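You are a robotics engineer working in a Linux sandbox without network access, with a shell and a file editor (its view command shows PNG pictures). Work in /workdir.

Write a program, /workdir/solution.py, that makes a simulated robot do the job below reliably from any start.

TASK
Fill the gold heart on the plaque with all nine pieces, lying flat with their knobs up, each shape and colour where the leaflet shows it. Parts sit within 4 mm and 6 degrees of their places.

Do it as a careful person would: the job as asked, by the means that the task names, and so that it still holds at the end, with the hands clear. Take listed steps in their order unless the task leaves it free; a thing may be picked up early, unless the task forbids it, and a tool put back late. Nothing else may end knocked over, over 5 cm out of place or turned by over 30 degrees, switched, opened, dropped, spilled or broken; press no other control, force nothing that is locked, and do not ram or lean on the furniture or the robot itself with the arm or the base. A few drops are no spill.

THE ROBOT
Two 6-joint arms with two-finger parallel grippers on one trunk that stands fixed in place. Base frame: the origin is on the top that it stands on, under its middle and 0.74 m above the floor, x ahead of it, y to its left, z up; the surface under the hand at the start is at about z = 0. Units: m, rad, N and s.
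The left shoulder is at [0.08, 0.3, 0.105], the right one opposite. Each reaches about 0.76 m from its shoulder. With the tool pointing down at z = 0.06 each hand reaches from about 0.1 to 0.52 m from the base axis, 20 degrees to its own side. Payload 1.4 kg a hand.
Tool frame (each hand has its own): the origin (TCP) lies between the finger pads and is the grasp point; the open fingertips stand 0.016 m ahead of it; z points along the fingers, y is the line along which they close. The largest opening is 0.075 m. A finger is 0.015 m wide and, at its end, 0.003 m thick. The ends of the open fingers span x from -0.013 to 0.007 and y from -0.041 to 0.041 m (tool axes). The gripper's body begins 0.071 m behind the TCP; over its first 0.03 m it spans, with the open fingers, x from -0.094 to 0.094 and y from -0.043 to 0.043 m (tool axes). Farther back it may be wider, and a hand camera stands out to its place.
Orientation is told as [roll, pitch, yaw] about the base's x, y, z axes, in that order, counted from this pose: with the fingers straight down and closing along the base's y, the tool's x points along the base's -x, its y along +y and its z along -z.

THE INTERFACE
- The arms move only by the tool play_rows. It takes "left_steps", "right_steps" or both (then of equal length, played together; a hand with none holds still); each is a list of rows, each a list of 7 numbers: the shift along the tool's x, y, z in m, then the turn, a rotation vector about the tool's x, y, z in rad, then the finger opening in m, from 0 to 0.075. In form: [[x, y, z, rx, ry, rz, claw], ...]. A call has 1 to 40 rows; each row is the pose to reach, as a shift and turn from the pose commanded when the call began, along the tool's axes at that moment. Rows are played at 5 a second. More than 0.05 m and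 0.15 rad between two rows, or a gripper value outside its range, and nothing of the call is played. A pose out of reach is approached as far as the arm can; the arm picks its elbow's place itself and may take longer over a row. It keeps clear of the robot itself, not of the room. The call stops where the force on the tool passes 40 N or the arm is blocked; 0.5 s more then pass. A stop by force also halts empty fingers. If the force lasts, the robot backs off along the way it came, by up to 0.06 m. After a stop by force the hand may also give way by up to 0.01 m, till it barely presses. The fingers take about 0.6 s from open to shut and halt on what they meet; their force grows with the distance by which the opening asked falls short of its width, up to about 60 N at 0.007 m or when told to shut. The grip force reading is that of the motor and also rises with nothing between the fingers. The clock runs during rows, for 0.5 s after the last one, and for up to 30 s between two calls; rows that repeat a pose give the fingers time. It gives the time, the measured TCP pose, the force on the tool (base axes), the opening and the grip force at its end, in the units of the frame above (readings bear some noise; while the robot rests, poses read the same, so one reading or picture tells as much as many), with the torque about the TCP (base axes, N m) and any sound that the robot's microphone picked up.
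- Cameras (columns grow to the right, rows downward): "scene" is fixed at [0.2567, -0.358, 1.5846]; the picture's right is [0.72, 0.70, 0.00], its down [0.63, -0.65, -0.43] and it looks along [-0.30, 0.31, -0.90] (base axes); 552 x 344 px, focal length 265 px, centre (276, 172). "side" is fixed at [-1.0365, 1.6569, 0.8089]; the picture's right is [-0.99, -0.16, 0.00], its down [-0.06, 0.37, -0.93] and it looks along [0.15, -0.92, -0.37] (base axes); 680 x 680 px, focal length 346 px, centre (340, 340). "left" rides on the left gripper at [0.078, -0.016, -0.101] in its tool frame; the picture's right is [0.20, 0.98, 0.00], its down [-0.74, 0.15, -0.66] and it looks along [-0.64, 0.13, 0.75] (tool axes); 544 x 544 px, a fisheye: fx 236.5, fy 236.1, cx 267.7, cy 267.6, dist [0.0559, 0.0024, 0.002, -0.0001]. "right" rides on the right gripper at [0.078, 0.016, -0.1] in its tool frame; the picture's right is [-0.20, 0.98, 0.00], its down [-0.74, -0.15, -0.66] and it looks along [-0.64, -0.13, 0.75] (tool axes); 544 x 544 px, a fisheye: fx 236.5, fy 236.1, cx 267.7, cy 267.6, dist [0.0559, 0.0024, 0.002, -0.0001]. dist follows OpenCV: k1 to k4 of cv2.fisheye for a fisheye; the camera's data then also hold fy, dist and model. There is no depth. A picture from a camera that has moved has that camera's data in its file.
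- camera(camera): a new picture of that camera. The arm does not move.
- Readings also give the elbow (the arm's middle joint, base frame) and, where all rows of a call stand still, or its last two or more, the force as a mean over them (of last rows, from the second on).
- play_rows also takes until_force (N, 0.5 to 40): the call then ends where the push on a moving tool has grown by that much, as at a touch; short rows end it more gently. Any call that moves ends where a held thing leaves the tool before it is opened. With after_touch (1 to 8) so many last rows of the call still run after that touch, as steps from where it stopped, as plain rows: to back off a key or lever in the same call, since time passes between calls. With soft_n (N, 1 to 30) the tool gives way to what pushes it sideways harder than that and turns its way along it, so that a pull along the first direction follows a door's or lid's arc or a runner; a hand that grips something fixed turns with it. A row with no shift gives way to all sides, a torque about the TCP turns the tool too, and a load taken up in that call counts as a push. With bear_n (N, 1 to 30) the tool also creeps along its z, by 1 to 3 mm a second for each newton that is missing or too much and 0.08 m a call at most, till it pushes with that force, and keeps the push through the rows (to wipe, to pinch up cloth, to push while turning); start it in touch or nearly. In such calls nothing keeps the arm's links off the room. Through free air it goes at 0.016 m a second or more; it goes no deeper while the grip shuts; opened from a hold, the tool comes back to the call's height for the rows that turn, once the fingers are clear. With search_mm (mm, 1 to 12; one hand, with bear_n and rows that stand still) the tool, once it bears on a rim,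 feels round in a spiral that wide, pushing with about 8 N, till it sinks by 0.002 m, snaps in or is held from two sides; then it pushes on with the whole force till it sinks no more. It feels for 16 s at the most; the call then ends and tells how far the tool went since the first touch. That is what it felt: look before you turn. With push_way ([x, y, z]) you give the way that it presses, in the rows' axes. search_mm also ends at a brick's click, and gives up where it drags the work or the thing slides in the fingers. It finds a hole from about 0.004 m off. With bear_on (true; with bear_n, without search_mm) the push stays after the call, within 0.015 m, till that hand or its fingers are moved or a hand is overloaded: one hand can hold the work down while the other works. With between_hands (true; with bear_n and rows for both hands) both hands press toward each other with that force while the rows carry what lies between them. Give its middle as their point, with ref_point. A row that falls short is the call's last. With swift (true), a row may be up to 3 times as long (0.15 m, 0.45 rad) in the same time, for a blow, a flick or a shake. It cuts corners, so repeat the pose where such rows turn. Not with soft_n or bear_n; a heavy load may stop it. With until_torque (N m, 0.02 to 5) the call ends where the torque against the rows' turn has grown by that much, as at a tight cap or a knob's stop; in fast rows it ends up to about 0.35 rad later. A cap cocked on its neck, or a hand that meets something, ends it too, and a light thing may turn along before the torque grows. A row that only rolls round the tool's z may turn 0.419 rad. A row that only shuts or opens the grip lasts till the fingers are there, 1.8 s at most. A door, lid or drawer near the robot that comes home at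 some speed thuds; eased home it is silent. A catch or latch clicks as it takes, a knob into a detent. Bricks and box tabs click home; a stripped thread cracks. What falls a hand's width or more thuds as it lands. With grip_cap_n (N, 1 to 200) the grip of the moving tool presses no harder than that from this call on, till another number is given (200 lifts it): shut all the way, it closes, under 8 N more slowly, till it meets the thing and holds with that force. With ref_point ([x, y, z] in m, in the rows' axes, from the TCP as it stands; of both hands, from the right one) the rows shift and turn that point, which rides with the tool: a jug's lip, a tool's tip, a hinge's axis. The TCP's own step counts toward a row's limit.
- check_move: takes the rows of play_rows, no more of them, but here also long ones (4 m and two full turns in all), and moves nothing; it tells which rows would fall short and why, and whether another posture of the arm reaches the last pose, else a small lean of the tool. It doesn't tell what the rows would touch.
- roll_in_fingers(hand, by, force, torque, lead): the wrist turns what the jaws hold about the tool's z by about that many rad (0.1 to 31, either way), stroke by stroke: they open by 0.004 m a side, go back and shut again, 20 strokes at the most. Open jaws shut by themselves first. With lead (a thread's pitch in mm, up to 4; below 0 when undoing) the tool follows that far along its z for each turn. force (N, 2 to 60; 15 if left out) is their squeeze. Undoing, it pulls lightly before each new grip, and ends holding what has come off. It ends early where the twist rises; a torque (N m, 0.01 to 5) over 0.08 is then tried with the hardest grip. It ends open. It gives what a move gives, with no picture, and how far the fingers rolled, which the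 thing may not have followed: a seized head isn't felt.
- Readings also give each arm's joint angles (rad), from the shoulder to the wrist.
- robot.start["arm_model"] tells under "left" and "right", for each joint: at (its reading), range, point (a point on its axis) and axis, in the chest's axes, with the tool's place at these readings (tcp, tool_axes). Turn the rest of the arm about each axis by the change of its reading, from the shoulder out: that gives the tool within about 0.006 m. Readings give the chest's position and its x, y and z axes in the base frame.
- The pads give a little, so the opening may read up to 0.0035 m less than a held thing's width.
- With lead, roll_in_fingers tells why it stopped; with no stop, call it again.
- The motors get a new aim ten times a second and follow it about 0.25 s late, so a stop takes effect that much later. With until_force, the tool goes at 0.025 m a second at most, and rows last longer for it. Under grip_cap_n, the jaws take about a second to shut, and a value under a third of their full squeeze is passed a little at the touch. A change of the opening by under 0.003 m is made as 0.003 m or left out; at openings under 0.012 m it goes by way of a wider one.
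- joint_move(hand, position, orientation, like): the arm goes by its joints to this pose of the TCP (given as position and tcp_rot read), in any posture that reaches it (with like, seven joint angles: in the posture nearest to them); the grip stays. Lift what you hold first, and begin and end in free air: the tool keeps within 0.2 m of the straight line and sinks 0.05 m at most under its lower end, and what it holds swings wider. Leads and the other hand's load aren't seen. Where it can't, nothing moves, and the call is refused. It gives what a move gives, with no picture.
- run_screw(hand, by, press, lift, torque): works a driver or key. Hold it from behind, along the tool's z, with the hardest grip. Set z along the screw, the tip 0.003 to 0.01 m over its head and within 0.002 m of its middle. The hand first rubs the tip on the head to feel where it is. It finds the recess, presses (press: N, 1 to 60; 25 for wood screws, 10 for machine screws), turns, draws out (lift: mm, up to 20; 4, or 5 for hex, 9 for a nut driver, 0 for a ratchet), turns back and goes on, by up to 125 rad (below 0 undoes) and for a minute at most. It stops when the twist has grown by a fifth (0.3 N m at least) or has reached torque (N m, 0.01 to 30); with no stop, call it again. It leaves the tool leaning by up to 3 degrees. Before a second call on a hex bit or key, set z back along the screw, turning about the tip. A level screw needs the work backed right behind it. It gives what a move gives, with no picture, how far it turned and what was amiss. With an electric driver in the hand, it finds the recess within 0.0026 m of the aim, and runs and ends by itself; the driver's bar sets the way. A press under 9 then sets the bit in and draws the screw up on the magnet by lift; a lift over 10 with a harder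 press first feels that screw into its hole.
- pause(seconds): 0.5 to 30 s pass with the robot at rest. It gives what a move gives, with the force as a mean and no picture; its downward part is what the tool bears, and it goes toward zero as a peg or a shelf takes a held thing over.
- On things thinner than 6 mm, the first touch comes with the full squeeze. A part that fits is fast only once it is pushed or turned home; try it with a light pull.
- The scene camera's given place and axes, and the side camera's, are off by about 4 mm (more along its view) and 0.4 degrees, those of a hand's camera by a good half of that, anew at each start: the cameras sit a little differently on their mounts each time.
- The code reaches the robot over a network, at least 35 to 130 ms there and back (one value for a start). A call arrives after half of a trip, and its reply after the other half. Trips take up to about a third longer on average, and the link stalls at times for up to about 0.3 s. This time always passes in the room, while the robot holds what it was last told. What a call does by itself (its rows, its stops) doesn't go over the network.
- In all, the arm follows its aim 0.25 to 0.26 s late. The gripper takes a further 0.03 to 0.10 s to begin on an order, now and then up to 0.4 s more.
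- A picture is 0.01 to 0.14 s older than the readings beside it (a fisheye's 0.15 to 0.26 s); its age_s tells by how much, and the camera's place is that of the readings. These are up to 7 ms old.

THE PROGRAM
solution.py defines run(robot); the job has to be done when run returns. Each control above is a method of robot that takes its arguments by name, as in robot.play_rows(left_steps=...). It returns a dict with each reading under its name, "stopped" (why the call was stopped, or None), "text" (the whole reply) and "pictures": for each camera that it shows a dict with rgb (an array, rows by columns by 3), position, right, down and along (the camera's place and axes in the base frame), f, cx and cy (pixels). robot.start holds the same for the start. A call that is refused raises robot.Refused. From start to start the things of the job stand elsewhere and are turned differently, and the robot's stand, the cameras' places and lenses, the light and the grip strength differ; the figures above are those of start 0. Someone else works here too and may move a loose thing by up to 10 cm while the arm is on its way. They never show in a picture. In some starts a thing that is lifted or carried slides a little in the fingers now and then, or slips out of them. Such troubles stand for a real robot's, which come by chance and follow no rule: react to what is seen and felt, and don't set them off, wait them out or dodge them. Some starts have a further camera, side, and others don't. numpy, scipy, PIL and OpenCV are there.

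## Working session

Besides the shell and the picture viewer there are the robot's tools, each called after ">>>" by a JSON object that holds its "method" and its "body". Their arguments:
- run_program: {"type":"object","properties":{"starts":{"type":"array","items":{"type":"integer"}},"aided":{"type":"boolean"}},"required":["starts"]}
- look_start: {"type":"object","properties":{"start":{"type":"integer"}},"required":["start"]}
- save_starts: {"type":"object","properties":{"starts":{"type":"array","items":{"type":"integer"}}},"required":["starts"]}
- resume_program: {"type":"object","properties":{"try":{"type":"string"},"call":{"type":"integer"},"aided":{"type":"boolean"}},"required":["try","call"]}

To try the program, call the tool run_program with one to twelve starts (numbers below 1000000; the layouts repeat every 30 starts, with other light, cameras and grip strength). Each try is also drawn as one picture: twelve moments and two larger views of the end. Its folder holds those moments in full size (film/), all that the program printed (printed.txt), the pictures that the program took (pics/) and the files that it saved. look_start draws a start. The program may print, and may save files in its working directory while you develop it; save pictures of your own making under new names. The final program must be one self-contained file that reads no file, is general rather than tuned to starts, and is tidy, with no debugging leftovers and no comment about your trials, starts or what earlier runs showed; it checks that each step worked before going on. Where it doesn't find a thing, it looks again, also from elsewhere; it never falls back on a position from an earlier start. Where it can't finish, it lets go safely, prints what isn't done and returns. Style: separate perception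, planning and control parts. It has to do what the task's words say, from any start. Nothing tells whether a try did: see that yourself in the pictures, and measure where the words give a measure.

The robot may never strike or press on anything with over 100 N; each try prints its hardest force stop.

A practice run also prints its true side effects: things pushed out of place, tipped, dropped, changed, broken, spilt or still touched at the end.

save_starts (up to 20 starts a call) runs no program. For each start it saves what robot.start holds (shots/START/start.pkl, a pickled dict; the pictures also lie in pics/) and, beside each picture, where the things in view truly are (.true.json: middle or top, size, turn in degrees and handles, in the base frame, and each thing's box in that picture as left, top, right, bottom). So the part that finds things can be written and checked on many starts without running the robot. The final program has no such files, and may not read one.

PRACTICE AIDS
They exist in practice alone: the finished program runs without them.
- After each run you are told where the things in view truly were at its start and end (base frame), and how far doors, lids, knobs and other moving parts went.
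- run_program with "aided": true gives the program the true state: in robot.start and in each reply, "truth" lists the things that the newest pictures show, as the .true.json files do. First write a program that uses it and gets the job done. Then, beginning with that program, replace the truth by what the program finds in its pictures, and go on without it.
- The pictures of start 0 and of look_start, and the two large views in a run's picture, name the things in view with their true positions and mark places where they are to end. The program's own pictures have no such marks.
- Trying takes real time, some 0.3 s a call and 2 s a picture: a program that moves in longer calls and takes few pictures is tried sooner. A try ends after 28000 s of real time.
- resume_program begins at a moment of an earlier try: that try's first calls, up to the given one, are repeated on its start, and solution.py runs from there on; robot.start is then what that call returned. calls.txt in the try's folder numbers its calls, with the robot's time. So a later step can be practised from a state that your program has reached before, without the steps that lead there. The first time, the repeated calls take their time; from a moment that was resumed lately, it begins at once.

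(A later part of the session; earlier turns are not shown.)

```bash
cd /workdir && cat src/p3_planning.py src/p4_control.py
```

```text
# ======================================================================================
# Planning
# ======================================================================================

Transfer = namedtuple('Transfer', 'side grasp spot cost')
Turning = namedtuple('Turning', 'entry grasp spot')
AZIMUTH, SHOULDER, ELBOW, PITCH, SWING, ROLL = range(6)
LEAST_SLACK, LEAST_ELBOW = 0.04, 0.25
PAD = np.array([-0.001, 0.0, 0.008])    # the point between the pads that goes on the knob's axis
TIP_GAP = 0.003                         # between the fingertips and the plate
PICK_OPENING, RELEASE_OPENING = 0.028, 0.022
ENTRY_TILT, ENTRY_PLAY = 0.17, 0.0035   # of a piece that enters the heart corner first
PINCH_OPENING, PINCH_RADIUS = 0.036, 0.010  # for a piece that lies knob down; from its knob's axis to the fingertips
PINCH_SKEWS = np.linspace(-0.75, 0.75, 11)
RIGHTED_TILT = 0.85                     # at which that piece is let go
CARRY_HEIGHT = 0.062                    # of a piece's underside
# Balls on the left hand (centre, radius) that the upper arm's axis has to stay out of.
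HAND_BALLS = np.array([(0.077, -0.017, -0.121, 0.065), (-0.051, 0, -0.069, 0.11), (0, -0.054, -0.058, 0.058),
                       (0, 0.054, -0.058, 0.058), (0, -0.037, 0, 0.055), (0, 0.037, 0, 0.055)])
GRASP_YAWS = np.radians(np.arange(0, 360, 15))
GRASP_LEANS = np.radians([-32, -24, -16, -8, 0, 10, 20])
STEEP, STEEP_LEANS = 0.3, np.radians([-40, -28, -14, 0, 14, 28, 40])    # for a piece that leans more than that


class Kinematics:
    """One arm. Its joints count from a pose with all links upright and the tool along them."""

    def __init__(self, start, side):
        model, real = start['arm_model'][side], [0, 1, 3, 4, 5, 6]
        points, axes = np.array(model['point'])[real] + start['chest position'], np.array(model['axis'])[real]
        tool = pose(np.array(model['tool_axes']).T, np.add(model['tcp'], start['chest position']))
        wrist = points[4] + axes[4] * ((points[3] - points[4]) @ axes[4])
        self.base = points[0, :2]
        self.shoulder = norm(points[1, :2] - self.base), points[1, 2]
        self.links = norm(np.diff([*points[1:4], wrist], axis=0))
        self.hand = shift(*-apply(inv(tool), wrist[None])[0])
        joints = self.joints(tool)
        spins = self.jacobian(joints, tool)[3:].T @ tool[:3, :3].T
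        ends = np.array(model['range'])[real] - np.array(model['at'])[real, None]
        self.low, self.high = np.sort(joints[:, None] + np.sign((spins * axes).sum(1))[:, None] * ends).T

    def upper_arm(self, joints):
        shoulder = planar(*self.base, 0, joints[..., AZIMUTH]) @ shift(self.shoulder[0], 0, self.shoulder[1])
        return shoulder @ turn(1, joints[..., SHOULDER])

    def tool(self, joints):
        result = self.upper_arm(joints)
        for link, axis, joint in zip(self.links, (1, 1, 0), (ELBOW, PITCH, SWING)):
            result = result @ shift(0, 0, link) @ turn(axis, joints[..., joint])
        return result @ turn(2, joints[..., ROLL]) @ self.hand

    def joints(self, tool):
        """The joints for a tool pose or an array of them; beyond the reach, the elbow comes out straight."""
        wrist = tool @ inv(self.hand)
        offset = wrist[..., :2, 3] - self.base
        azimuth = np.arctan2(offset[..., 1], offset[..., 0])
        r = turn(2, -azimuth) @ wrist
        pitch = np.arctan2(r[..., 0, 2], r[..., 2, 2]) % (2 * np.pi)
        upper, fore, last = self.links
        out = norm(offset) - self.shoulder[0] - last * np.sin(pitch)
        up = wrist[..., 2, 3] - self.shoulder[1] - last * np.cos(pitch)
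        elbow = np.arccos(np.clip((out ** 2 + up ** 2 - upper ** 2 - fore ** 2) / (2 * upper * fore), -1, 1))
        shoulder = np.arctan2(out, up) - np.arctan2(fore * np.sin(elbow), upper + fore * np.cos(elbow))
        return np.stack([azimuth, shoulder, elbow, pitch - shoulder - elbow,
                         -np.arcsin(np.clip(r[..., 1, 2], -1, 1)), np.arctan2(r[..., 1, 0], r[..., 1, 1])], -1)

    def jacobian(self, joints, frame):
        """How a frame that rides with the tool moves, in its own axes, for each joint."""
        grip = inv(self.tool(joints)) @ frame
        return np.array([untwist(inv(frame) @ t @ grip) for t in self.tool(joints + 1e-5 * np.eye(6))]).T / 1e-5

    def loads(self, joints):
        """Each joint's friction against its usual one: the shoulder's grows with the arm's lever."""
        lever = np.sin(np.cumsum(joints[..., SHOULDER:PITCH], -1)) @ self.links[:2]
        return np.where(np.arange(6) == SHOULDER, np.maximum(lever / 0.4, 0.4)[..., None], 1.0)

    def slack(self, joints):
        """How far the joints are from the nearest end of a range."""
        return np.minimum(np.minimum(joints - self.low, self.high - joints).min(-1), joints[..., ELBOW] - LEAST_ELBOW)

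    def own_gap(self, joints):
        """How near the hand comes to the upper arm."""
        centres = HAND_BALLS[:, :3] * (1, np.sign(self.base[1]), 1)
        local = apply(inv(self.upper_arm(joints)) @ self.tool(joints), centres)
        return (norm(local - np.clip(local[..., 2:], 0, self.links[0]) * Z) - HAND_BALLS[:, 3]).min(-1)


def grasp_pose(yaw, lean):
    """The tool's pose in a piece's frame, holding the knob."""
    tips = FINGER[0, 1:3] - PAD[0]
    depth = (FINGER[0, 0] - PAD[2]) * np.cos(lean) + np.maximum(*(-x * np.sin(lean) for x in tips))
    return turn(2, yaw) @ shift(0, 0, PLATE + TIP_GAP + depth) @ turn(1, lean) @ TOOL_DOWN @ shift(*-PAD)


def raised(tool, height):
    return shift(0, 0, height) @ tool


def stand_gap(arm, points):
    """For each set of points, how near it comes to the arms' feet or to the trunk."""
    feet = np.maximum(points[..., 0] - arm.kinematics.base[0] - 0.05, points[..., 2] - 0.08)
    return np.minimum(feet, norm(points[..., :2]) - 0.07).min(-1)


def tipped(corner, forward, height, tilt):
    """A piece's pose against its place, with that corner so far forward and up, and the rest tilted up behind it."""
    return corner.frame @ shift(forward, 0, height) @ turn(1, tilt) @ inv(corner.frame)


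def pose_costs(arm, scene, piece, placed, grasps, opening=PICK_OPENING):
    """How awkward it is for an arm to hold a piece there with each grasp; infinite where it can't."""
    tools = placed @ grasps
    joints = arm.joints_for(tools)
    lifted = arm.joints_for(raised(tools, np.maximum(CARRY_HEIGHT - placed[..., 2, 3], 0.02)))
    slack = np.minimum(arm.kinematics.slack(joints), arm.kinematics.slack(lifted))
    fits = slack > LEAST_SLACK
    costs = np.full(fits.shape, np.inf)
    if fits.any():
        points = apply(tools[fits], hand_points(opening))
        room = np.minimum(scene.clearance(points, piece), scene.room_gap(points) - 0.006)
        own = np.min([arm.kinematics.own_gap(q[fits]) for q in (joints, lifted)] + [stand_gap(arm, points)], 0)
        room = np.minimum(room, 0.25 * (own - 0.008))
        strains = [np.maximum(1.0 - joints[fits][:, ELBOW], 0) / 0.5, tilt_of(tools[fits] @ TOOL_DOWN) / 0.4,
                   np.maximum(0.007 - room, 0) / 0.003, np.maximum(0.25 - slack[fits], 0) / 0.1,
                   joints[fits][:, ROLL] / 2.2]
        costs[fits] = np.where(room > 0, np.square(strains).sum(0), np.inf)
    return costs


def seating_costs(arm, scene, piece, grasps, corner):
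    """The same for putting a piece into the heart with that corner first."""
    slot = scene.plaque @ piece.slot
    entry = slot @ tipped(corner, -corner.mitre * ENTRY_PLAY, RIM / 2, ENTRY_TILT)
    return (1.5 * pose_costs(arm, scene, piece, slot, grasps, RELEASE_OPENING)
            + 0.7 * pose_costs(arm, scene, piece, entry, grasps, 2 * KNOB_RADIUS))


def same_looks(piece):
    return turn(2, 2 * np.pi * np.arange(piece.symmetry) / piece.symmetry)


def plan_transfer(arms, scene, piece, shunned=(), aside=False):
    """The next move of a loose piece: into the heart (spot None), or to a spot from where that is easier.

    A piece that is to go `aside`, or that leans steeply, is laid on the mat in any case.
    """
    start = scene.loose[piece]
    steep = tilt_of(start) > STEEP
    grasps = grasp_pose(GRASP_YAWS[:, None], STEEP_LEANS if steep else GRASP_LEANS)
    picks = {side: pose_costs(arm, scene, piece, start, grasps) for side, arm in arms.items()}
    for side, tool in shunned:
        moves = inv(tool) @ start @ grasps
        picks[side] += 5 * ((norm(moves[..., :3, 3]) < 0.03) & (np.trace(moves, axis1=-2, axis2=-1) > 3.85))
    places = {side: seating_costs(arm, scene, piece, same_looks(piece)[:, None, None] @ grasps, piece.corners[0]).min(0)
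              for side, arm in arms.items()}

    def best(side, costs, spot):
        index = np.unravel_index(costs.argmin(), costs.shape)
        return Transfer(side, grasps[index], spot, costs[index])

    plans = [best(side, picks[side] + places[side] + (np.inf if aside or steep else 0), None) for side in arms]
    detour = 4.0
    if min(plan.cost for plan in plans) > detour + min(costs.min() for costs in places.values()):
        count = len(GRASP_YAWS)
        turned = (np.arange(count)[:, None] + np.arange(count)) % count
        spots = scene.free_spots(piece)
        rests = {side: pose_costs(arm, scene, piece, shift(*spots.T)[:, None, None], grasps)[:, turned]
                 for side, arm in arms.items()}
        onward = np.min([(rests[side] + places[side]).min((2, 3)) for side in arms], 0)
        distance = norm(spots[:, :2] - scene.plaque[:2, 3])[:, None]
        onward = np.minimum(onward, 40 + 40 * distance) + 3 * distance + detour
        for side in arms if len(spots) else ():
            totals = (rests[side] + picks[side]).min((2, 3)) + onward
            spot, yaw = np.unravel_index(totals.argmin(), totals.shape)
            plans.append(best(side, rests[side][spot, yaw] + picks[side] + onward[spot, yaw],
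                              planar(*spots[spot], GRASP_YAWS[yaw])))
    plan = min(plans, key=lambda plan: plan.cost)
    return plan if np.isfinite(plan.cost) else None


def nearest_rest(arm, scene, piece, here, grasp, attitude=np.eye(4)):
    """The nearest pose on the mat, turned any way, to which an arm can bring a piece with that grasp; or None."""
    spots = shift(*scene.free_spots(piece).T)[:, None] @ turn(2, GRASP_YAWS) @ attitude
    costs = pose_costs(arm, scene, piece, spots, grasp) + 10 * norm(spots[..., :2, 3] - here[:2, 3])
    return spots[np.unravel_index(costs.argmin(), costs.shape)] if np.isfinite(costs).any() else None


def plan_turning(arm, scene, piece, start):
    """How to pinch an overturned piece by its faces, and a pose from which it then sinks on its bottom; or None.

    Where the hand can't lie along the slope it comes in askew, and the piece turns as the fingers shut.
    """
    ways, askew = GRASP_YAWS[:, None, None], PINCH_SKEWS[:, None]
    tips = turn(2, ways) @ shift(PINCH_RADIUS, 0, PLATE / 2) @ turn(1, -np.pi / 2) @ turn(2, np.radians([-90, 90]))
    to_tool = shift(0, 0, -FINGER[0, 0])
    overlaps = np.vectorize(piece.reach)(ways) - PINCH_RADIUS
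    costs = pose_costs(arm, scene, piece, start, tips @ turn(0, askew) @ to_tool, PINCH_OPENING)
    costs += 60 * askew ** 2 + np.where(overlaps > 0.006, 0.1 / overlaps, np.inf)
    way, skew, finger = np.unravel_index(costs.argmin(), costs.shape)
    entry, grasp = (tips[way, 0, finger] @ turn(0, angle) @ to_tool for angle in (PINCH_SKEWS[skew], 0))
    spot = nearest_rest(arm, scene, piece, start, grasp, piece.stood(GRASP_YAWS[way], -RIGHTED_TILT))
    return Turning(entry, grasp, spot) if spot is not None and np.isfinite(costs.min()) else None


def overview(arm, outward):
    """A high tool pose near the arm's foot that looks over the table, turned that far toward the arm's own side."""
    azimuth = outward * np.sign(arm.kinematics.base[1])
    return planar(*arm.kinematics.base, 0, azimuth) @ shift(0.26, 0, 0.2) @ turn(1, -0.5) @ TOOL_DOWN


def viewpoint(arm, scene, target, distance, heading=0.0):
    """A tool pose whose camera sees the target clear of the fingers, as steeply as the arm allows; or None."""
    outward = np.subtract(target[:2], arm.kinematics.base)
    bearing = np.arctan2(outward[1], outward[0])
    leans, turns = np.meshgrid(np.arange(0, 0.75, 0.05), heading * np.linspace(1, 0, 5))
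    tools = turn(2, bearing) @ turn(1, -leans.ravel()) @ turn(2, turns.ravel()) @ TOOL_DOWN
    sight = tools[:, :3, :3] @ np.array([-np.sin(0.25), 0, np.cos(0.25)])
    tools = shift(*(target - distance * sight).T) @ tools @ shift(*-arm.mount[:3, 3])
    points = apply(tools, hand_points(OPEN))
    joints = arm.joints_for(tools)
    fits = (arm.kinematics.slack(joints) > 0.08) & (joints[:, ELBOW] > 0.6) & (points[..., 2].min(1) > 0.065)
    fits &= (scene.room_gap(points) > 0.03) & (stand_gap(arm, points) > 0.02)
    fits &= arm.kinematics.own_gap(joints) > 0.03
    return tools[fits.argmax()] if fits.any() else None


def calibrate(arms, sightings):
    """Sets the arms' joint zeros so that all sightings show one level plaque at its known height."""
    def misses(x):
        plaque = inv(planar(x[12], x[13], FLOOR, x[14]))
        zeros = dict(zip(arms, x[:12].reshape(2, 6)))
        poses = [plaque @ arms[side].kinematics.tool(joints + zeros[side]) @ seen for side, joints, seen in sightings]
        noise = (0.002, 0.002, 0.001, 0.004, 0.004, 0.01)
        return np.concatenate([untwist(placed) / noise for placed in poses] + [x[:12] / 0.035])

    side, joints, seen = sightings[-1]
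    last = arms[side].kinematics.tool(joints) @ seen
    x = np.r_[np.zeros(12), last[:2, 3], yaw_of(last)]
    for loss in ('soft_l1', 'cauchy'):
        x = least_squares(misses, x, loss=loss, f_scale=2.0, x_scale=0.01).x
    for arm, zeros in zip(arms.values(), x[:12].reshape(2, 6)):
        arm.zeros = zeros


# ======================================================================================
# Control
# ======================================================================================

Shot = namedtuple('Shot', 'picture joints opening')
FRICTION = np.array([0.0055, 0.024, 0.014, 0.011, 0.011, 0.011])     # by how much each joint trails its command
BACK_OFF = np.array([0.007, -0.018, -0.014, 0.014, 0.012, 0.016])
ARCH = 0.008                                                         # how much higher a long move is at its middle


class Halted(Exception):
    """An arm did not play all its rows."""


class Arm:
    """Moves an arm so that its joints, and not just their commands, end where they should."""

    def __init__(self, robot, side, scene):
        self.robot, self.side, self.scene = robot, side, scene
        self.kinematics = Kinematics(robot.start, side)
        self._read(robot.start)
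        self.command, self.anchored, self.opening = self.joints, True, OPEN
        self.zeros = np.zeros(6)
        self.lag = np.c_[np.zeros(6), FRICTION]     # per joint: steady offset and friction
        self.lag_doubt = np.square(FRICTION)[:, None, None] * np.diag([0.16, 0.015])
        picture = robot.start['pictures'][side]
        axes = Rotation.from_matrix(np.array([picture['right'], picture['down'], picture['along']]).T).as_matrix()
        self.mount = inv(self.tool()) @ pose(axes, picture['position'])
        self.grey = mat_colour(picture)
        self.piece = None                           # what it holds
        self.grip = self.first_grip = None          # that piece's pose in the tool frame, now and when taken

    def _read(self, reply):
        rotation = Rotation.from_euler('xyz', reply[self.side + '_tcp_rot']).as_matrix()
        self.joints = self.kinematics.joints(pose(rotation, reply[self.side + '_position']) @ TOOL_DOWN)
        self.width = reply[self.side + '_gripper_width']
        self.reading = {name: reply[f'{self.side}_{key}'] for name, key in
                        (('position', 'position'), ('orientation', 'tcp_rot'), ('like', 'joint angles'))}

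    def tool(self, joints=None):
        return self.kinematics.tool((self.joints if joints is None else joints) + self.zeros)

    def joints_for(self, tool):
        return self.kinematics.joints(tool) - self.zeros

    def carried(self, joints=None):
        return self.tool(joints) @ self.grip

    def outline(self):
        """Points on the hand and its load, in the tool frame."""
        points = hand_points(self.opening)
        return np.r_[points, apply(self.grip, self.piece.body)] if self.piece else points

    def shoot(self):
        shot = Shot(self.robot.camera(camera=self.side)['pictures'][self.side], self.joints, self.width)
        if self.grey is None:
            self.grey = mat_colour(shot.picture)
        return shot

    def view(self, shot=None):
        shot = shot or self.shoot()
        grey = np.full(3, 170.0) if self.grey is None else self.grey
        return View(shot.picture, grey, self.tool(shot.joints), self.mount, shot.opening)

    def _play(self, commands):
        steps = []
        for start, end in zip([self.command, *commands], commands):
            move = untwist(inv(self.kinematics.tool(start)) @ self.kinematics.tool(end))
            count = int(max(norm(move[:3]) / 0.04, norm(move[3:]) / 0.135, np.abs(end - start).max() / 0.25)) + 1
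            steps += list(np.linspace(start, end, count + 1)[1:])
        for first in range(0, len(steps), 40):
            batch = np.array(steps[first:first + 40])
            moves = inv(self.kinematics.tool(self.command)) @ self.kinematics.tool(batch)
            rows = [[*untwist(move).tolist(), self.opening] for move in moves]
            reply = self.robot.play_rows(**{self.side + '_steps': rows})
            self._read(reply)
            self.command = batch[-1]
            trouble = reply['stopped'] or next((reply[key] for key in reply if 'out of reach' in key), None)
            if trouble:
                self.command, self.anchored = self.joints, False
                raise Halted(f'{self.side} arm: {trouble}')

    def _anchor(self):
        """Rows count from the commanded pose, which a stop leaves in doubt: commands the pose that was read."""
        with suppress(self.robot.Refused):
            joints = self.joints
            reply = self.robot.joint_move(hand=self.side, **self.reading)
            self._read(reply)
            self.command, self.anchored = joints, not reply['stopped']

    def follow(self, path, free=True):
        """Leads each moving joint by its friction. In free air, it learns from where the joints came to rest."""
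        if not self.anchored:
            self._anchor()
        path = np.array(path)
        steps = np.diff(np.r_[[self.joints], path], axis=0)
        ways = np.clip(steps / 0.0003, -1, 1)
        commands = path + self.kinematics.loads(path) * (ways * self.lag[:, 1] - self.lag[:, 0])
        commands = np.clip(commands, self.kinematics.low + 0.01, self.kinematics.high - 0.01)
        commands[:, ELBOW] = np.maximum(commands[:, ELBOW], 0.1)
        start = self.joints
        self._play([*commands, commands[-1], commands[-1]])
        self.lag_doubt += (np.square(FRICTION)[:, None, None] * np.diag([0.05, 0.002])
                           * min(norm(self.joints - start) + 0.02, 1))
        if free and self.anchored:
            last_run = np.abs((steps * np.cumprod((ways * ways[-1] > 0)[::-1], 0)[::-1]).sum(0))
            for joint in np.flatnonzero((last_run > 0.7 * FRICTION) & (np.abs(ways[-1]) == 1)):
                self._learn(joint, ways[-1, joint])

    def _learn(self, joint, way):
        effect, doubt = np.array([1, -way]) * self.kinematics.loads(self.joints)[joint], self.lag_doubt[joint]
        gain = doubt @ effect / (effect @ doubt @ effect + (0.3 * FRICTION[joint]) ** 2)
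        self.lag[joint] += gain * (self.joints[joint] - self.command[joint] - effect @ self.lag[joint])
        self.lag[joint, 1] = np.clip(self.lag[joint, 1], 0.7 * FRICTION[joint], 1.5 * FRICTION[joint])
        doubt -= np.outer(gain, effect @ doubt)

    def _leg(self, start, end, pace):
        """Joints along the way from one pose to the next, kept up, off the leaflet and off the upper arm."""
        def lack(gaps):
            margin = 0.2 * np.minimum(t, 1 - t) if crossing else 0
            return np.maximum(np.minimum(0.03, min(gaps[0], gaps[-1]) + margin) - gaps, 0)

        def points():
            return apply(self.tool(joints), self.outline())

        move = np.diff(self.tool(np.array([start, end]))[:, :3, 3], axis=0)[0]
        crossing = norm(move[:2]) > 0.04 or abs(end[ROLL] - start[ROLL]) > 0.4
        t = np.linspace(0, 1, int(max(norm(move) / pace, np.abs(end - start).max() / (4 * pace))) + 3)
        t += 0.4 * t * (1 - t) * (2 * t - 1)
        joints = start + t[:, None] * (end - start)
        lowest = points()[..., 2].min(1)
        wanted = lowest[0] + t * (lowest[-1] - lowest[0]) + 4 * t * (1 - t) * min(0.1 * norm(move[:2]), ARCH)
        joints = self.shoulder_arc(joints, np.maximum(wanted - lowest, 0))
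        joints = self.joints_for(shift(-1.2 * lack(self.scene.leaflet_gap(points()).min(1)), 0, 0) @ self.tool(joints))
        return list(self.stretched(joints, 1.3 * lack(self.kinematics.own_gap(joints)))[1:])

    def stretched(self, joints, distance):
        """The joints with the tool that much farther from the arm's foot."""
        azimuth = joints[..., AZIMUTH]
        return self.joints_for(shift(distance * np.cos(azimuth), distance * np.sin(azimuth), 0) @ self.tool(joints))

    def glide(self, tools, pace=0.008, free=True):
        """Goes through these tool poses at `pace` metres a row."""
        ends = [self.joints] + [self.joints_for(tool) for tool in tools]
        self.follow([q for start, end in zip(ends, ends[1:]) for q in self._leg(start, end, pace)], free)

    def travel(self, goal):
        """Rises till the hand and its load clear all knobs, and crosses to the goal; an empty hand opens up there."""
        def cleared(tool):
            lowest = apply(tool, self.outline())[:, 2].min()
            return raised(tool, max(CARRY_HEIGHT - lowest, 0))

        if not self.piece and self.opening < OPEN:
            self.glide([raised(cleared(self.tool()), 0.004)], 0.012)
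            self.opening = OPEN
        stops = [self.tool(), cleared(self.tool()), cleared(goal)]
        stops = [stop for last, stop in zip(stops, stops[1:]) if np.abs(stop - last).max() > 0.004]
        if stops and np.abs(stops[-1] - goal).max() <= 0.004:
            stops.pop()
        self.glide(stops + [goal], 0.025)

    def make_room(self):
        """Takes the hand away from the upper arm, if it is close to it."""
        lack = 0.04 - self.kinematics.own_gap(self.joints)
        if lack > 0:
            self.glide([raised(self.tool(self.stretched(self.joints, 1.3 * lack)), 0.02)])

    def settle(self, goal):
        """Backs the joints off and brings them to the goal, always from the same side."""
        self.follow([(self.joints + goal + BACK_OFF) / 2] + [goal + share * BACK_OFF for share in (1, 0.66, 0.33, 0)])

    def shoulder_arc(self, joints, height):
        """The joints after the shoulder alone has raised the tool by that much."""
        result = joints.copy()
        goal = self.tool(joints)[..., 2, 3] + height
        for _ in range(3):
            position = self.tool(result)[..., :3, 3]
            lever = norm(position[..., :2] - self.kinematics.base) - self.kinematics.shoulder[0]
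            result[..., SHOULDER] += (position[..., 2] - goal) / np.maximum(lever, 0.05)
        return result

    def dip(self, height, rows):
        """Raises or lowers the tool with the shoulder alone, which keeps it truest to its line."""
        self.follow(np.linspace(self.joints, self.shoulder_arc(self.joints, height), rows + 1)[1:], free=False)

    def set_fingers(self, opening):
        """Relaxes the joints where they stand, and opens or shuts the fingers."""
        self.opening = opening
        self.follow([self.joints] * 3, free=False)

    def holds_knob(self):
        return 2 * KNOB_RADIUS - 0.005 < self.width < 2 * KNOB_RADIUS + 0.003 and self.opening == 0
```

>>> {"method": "run_program", "body": {"starts": [150,151,152], "aided": true}}

```text
start 150: the program ran to its end; ended at 823 s after 359 calls; force stops 0; side effects: none; picture: runs/024_start150/film.png
truly, at the start (base frame, m): heart plaque middle [0.417, 0.102, 0.019], turned 81.0 degrees; teal square piece middle [0.232, 0.359, 0.021], turned 157.0 degrees; orange long piece middle [0.49, -0.208, 0.021], turned -137.0 degrees; purple slanted piece middle [0.475, 0.405, 0.021], turned 16.0 degrees; yellow triangle piece middle [0.263, 0.239, 0.021], turned 1.0 degrees; red quarter piece middle [0.425, -0.081, 0.021], turned 138.0 degrees; pink quarter piece middle [0.22, 0.019, 0.021], turned 7.0 degrees; blue quarter piece middle [0.442, 0.276, 0.021], turned -144.0 degrees; green wedge piece middle [0.366, 0.305, 0.021], turned 15.0 degrees; pink wedge piece middle [0.502, -0.072, 0.021], turned 90.0 degrees; heart mosaic project board middle [0.379, 0.094, 0.005], turned -91.0 degrees; cardboard base middle [0.429, 0.594, 0.005], turned 97.0 degrees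; heart mosaic leaflet middle [0.669, 0.094, 0.133], turned -90.0 degrees; desk caddy project board middle [0.372, 0.094, -0.28], turned -90.0 degrees
truly, at the end (base frame, m): heart plaque middle [0.417, 0.102, 0.019], turned 81.0 degrees; teal square piece middle [0.459, 0.095, 0.034], turned 81.0 degrees; orange long piece middle [0.413, 0.136, 0.034], turned 82.0 degrees; purple slanted piece middle [0.405, 0.086, 0.034], turned -98.0 degrees; yellow triangle piece middle [0.417, 0.05, 0.034], turned 81.0 degrees; red quarter piece middle [0.362, 0.076, 0.034], turned 82.0 degrees; pink quarter piece middle [0.383, 0.048, 0.034], turned 82.0 degrees; blue quarter piece middle [0.401, 0.163, 0.034], turned 83.0 degrees; green wedge piece middle [0.375, 0.159, 0.034], turned 81.0 degrees; pink wedge piece middle [0.37, 0.125, 0.034], turned 80.0 degrees; cardboard base middle [0.429, 0.594, 0.005], turned 97.0 degrees; heart mosaic project board middle [0.379, 0.094, 0.005], turned -91.0 degrees
[175 p64 382s] STOPPED inject red quarter [420.8 389.9 144.2] 98.48
[177 p64 390s] SETBACK injected flip
[183 p66 406s] TURN red quarter left 1.0 [-632.  -362.1 -685.2  371.5  354.1   29.2] 0.15
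[224 p78 509s] STOPPED inject blue quarter [ 469.9 -167.4  148.7] 99.63
[227 p78 523s] SETBACK injected flip
[233 p80 538s] TURN blue quarter right 0.96 [ 781.8   30.5 -622.8  487.3 -169.4   27.4] 0.45
[288 p96 671s] STOPPED inject pink wedge [445.4 257.2 136.4] 97.61
[290 p96 680s] SETBACK injected flip
[298 p99 699s] TURN pink wedge left 0.98 [ 531.   774.  -344.8  451.   258.6   23.8] 0.3
All nine pieces lie in the heart.

start 151: the program ran to its end; ended at 733 s after 342 calls; force stops 0; side effects: none; picture: runs/024_start151/film.png
truly, at the start (base frame, m): heart plaque middle [0.341, 0.092, 0.019], turned -90.0 degrees; teal square piece middle [0.218, 0.32, 0.021], turned -48.0 degrees; orange long piece middle [0.36, -0.246, 0.021], turned -35.0 degrees; purple slanted piece middle [0.494, 0.418, 0.021], turned -147.0 degrees; yellow triangle piece middle [0.282, -0.124, 0.021], turned 29.0 degrees; red quarter piece middle [0.517, 0.022, 0.021], turned 62.0 degrees; pink quarter piece middle [0.312, 0.275, 0.021], turned -160.0 degrees; blue quarter piece middle [0.507, 0.119, 0.021], turned -52.0 degrees; green wedge piece middle [0.532, 0.204, 0.021], turned -11.0 degrees; pink wedge piece middle [0.387, -0.103, 0.021], turned 15.0 degrees; heart mosaic project board middle [0.386, 0.092, 0.005], turned -90.0 degrees; cardboard base middle [0.32, 0.581, 0.005], turned 91.0 degrees; heart mosaic leaflet middle [0.671, 0.116, 0.133], turned -90.0 degrees
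truly, at the end (base frame, m): heart plaque middle [0.341, 0.092, 0.019], turned -90.0 degrees; teal square piece middle [0.299, 0.092, 0.034], turned -90.0 degrees; orange long piece middle [0.35, 0.058, 0.034], turned -90.0 degrees; purple slanted piece middle [0.35, 0.109, 0.034], turned 91.0 degrees; yellow triangle piece middle [0.333, 0.142, 0.034], turned -90.0 degrees; red quarter piece middle [0.393, 0.126, 0.034], turned -90.0 degrees; pink quarter piece middle [0.366, 0.149, 0.034], turned -89.0 degrees; blue quarter piece middle [0.366, 0.034, 0.034], turned -90.0 degrees; green wedge piece middle [0.393, 0.04, 0.034], turned -91.0 degrees; pink wedge piece middle [0.392, 0.077, 0.034], turned -90.0 degrees; cardboard base middle [0.32, 0.581, 0.005], turned 91.0 degrees; heart mosaic project board middle [0.386, 0.092, 0.005], turned -90.0 degrees; heart mosaic leaflet middle [0.671, 0.116, 0.133], turned -90.0 degrees
[34 p15 102s] STOPPED inject teal square [ 465.9 -148.8  141.2] 101.64
[36 p15 111s] SETBACK injected flip
[158 p59 344s] STOPPED inject pink quarter [ 392.3 -201.9  133.2] 97.8
[160 p59 353s] SETBACK injected flip
[166 p61 373s] SETBACK the pink quarter is not where it was
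[243 p88 543s] STOPPED inject blue quarter [ 392.3 -201.9  136.7] 98.11
[245 p88 552s] SETBACK injected flip
All nine pieces lie in the heart.

start 152: the program ran to its end; ended at 634 s after 304 calls; force stops 0; side effects: none; picture: runs/024_start152/film.png
truly, at the start (base frame, m): heart plaque middle [0.412, 0.145, 0.019], turned -90.0 degrees; teal square piece middle [0.203, 0.458, 0.02], turned -64.0 degrees; orange long piece middle [0.351, -0.196, 0.021], turned 94.0 degrees; purple slanted piece middle [0.37, 0.498, 0.021], turned 123.0 degrees; yellow triangle piece middle [0.234, -0.067, 0.021], turned 40.0 degrees; red quarter piece middle [0.384, -0.038, 0.021], turned 9.0 degrees; pink quarter piece middle [0.228, 0.355, 0.021], turned -46.0 degrees; blue quarter piece middle [0.497, 0.324, 0.021], turned -89.0 degrees; green wedge piece middle [0.387, 0.312, 0.021], turned -8.0 degrees; pink wedge piece middle [0.534, -0.031, 0.021], turned 164.0 degrees; heart mosaic project board middle [0.381, 0.156, 0.005], turned -89.0 degrees; heart mosaic leaflet middle [0.669, 0.144, 0.133], turned -90.0 degrees; cardboard base middle [0.444, 0.644, 0.005], turned 74.0 degrees; green paper tube middle [0.372, -0.156, -0.244], turned -90.0 degrees; short divider middle [0.302, 0.404, -0.263], turned -90.0 degrees; caddy shell middle [0.412, 0.144, -0.261], turned -90.0 degrees
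truly, at the end (base frame, m): heart plaque middle [0.412, 0.145, 0.019], turned -90.0 degrees; teal square piece middle [0.369, 0.145, 0.034], turned -90.0 degrees; orange long piece middle [0.42, 0.111, 0.034], turned -90.0 degrees; purple slanted piece middle [0.42, 0.162, 0.034], turned 90.0 degrees; yellow triangle piece middle [0.403, 0.195, 0.034], turned -90.0 degrees; red quarter piece middle [0.461, 0.179, 0.034], turned -91.0 degrees; pink quarter piece middle [0.437, 0.202, 0.034], turned -90.0 degrees; blue quarter piece middle [0.438, 0.087, 0.034], turned -89.0 degrees; green wedge piece middle [0.462, 0.095, 0.034], turned -91.0 degrees; pink wedge piece middle [0.462, 0.13, 0.034], turned -90.0 degrees; heart mosaic project board middle [0.381, 0.156, 0.005], turned -89.0 degrees; cardboard base middle [0.444, 0.644, 0.005], turned 74.0 degrees; heart mosaic leaflet middle [0.669, 0.144, 0.133], turned -90.0 degrees
[67 p26 172s] SETBACK the orange long piece needs another grasp
[94 p36 220s] SETBACK the purple slanted piece needs another grasp
[234 p89 486s] STOPPED inject pink wedge [457.9 366.3 145.8] 103.71
[236 p89 494s] SETBACK injected flip
[242 p91 509s] TURN pink wedge left 0.98 [ 766.4 -535.8 -354.4  474.9  355.9   23.3] 0.45
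All nine pieces lie in the heart.
```

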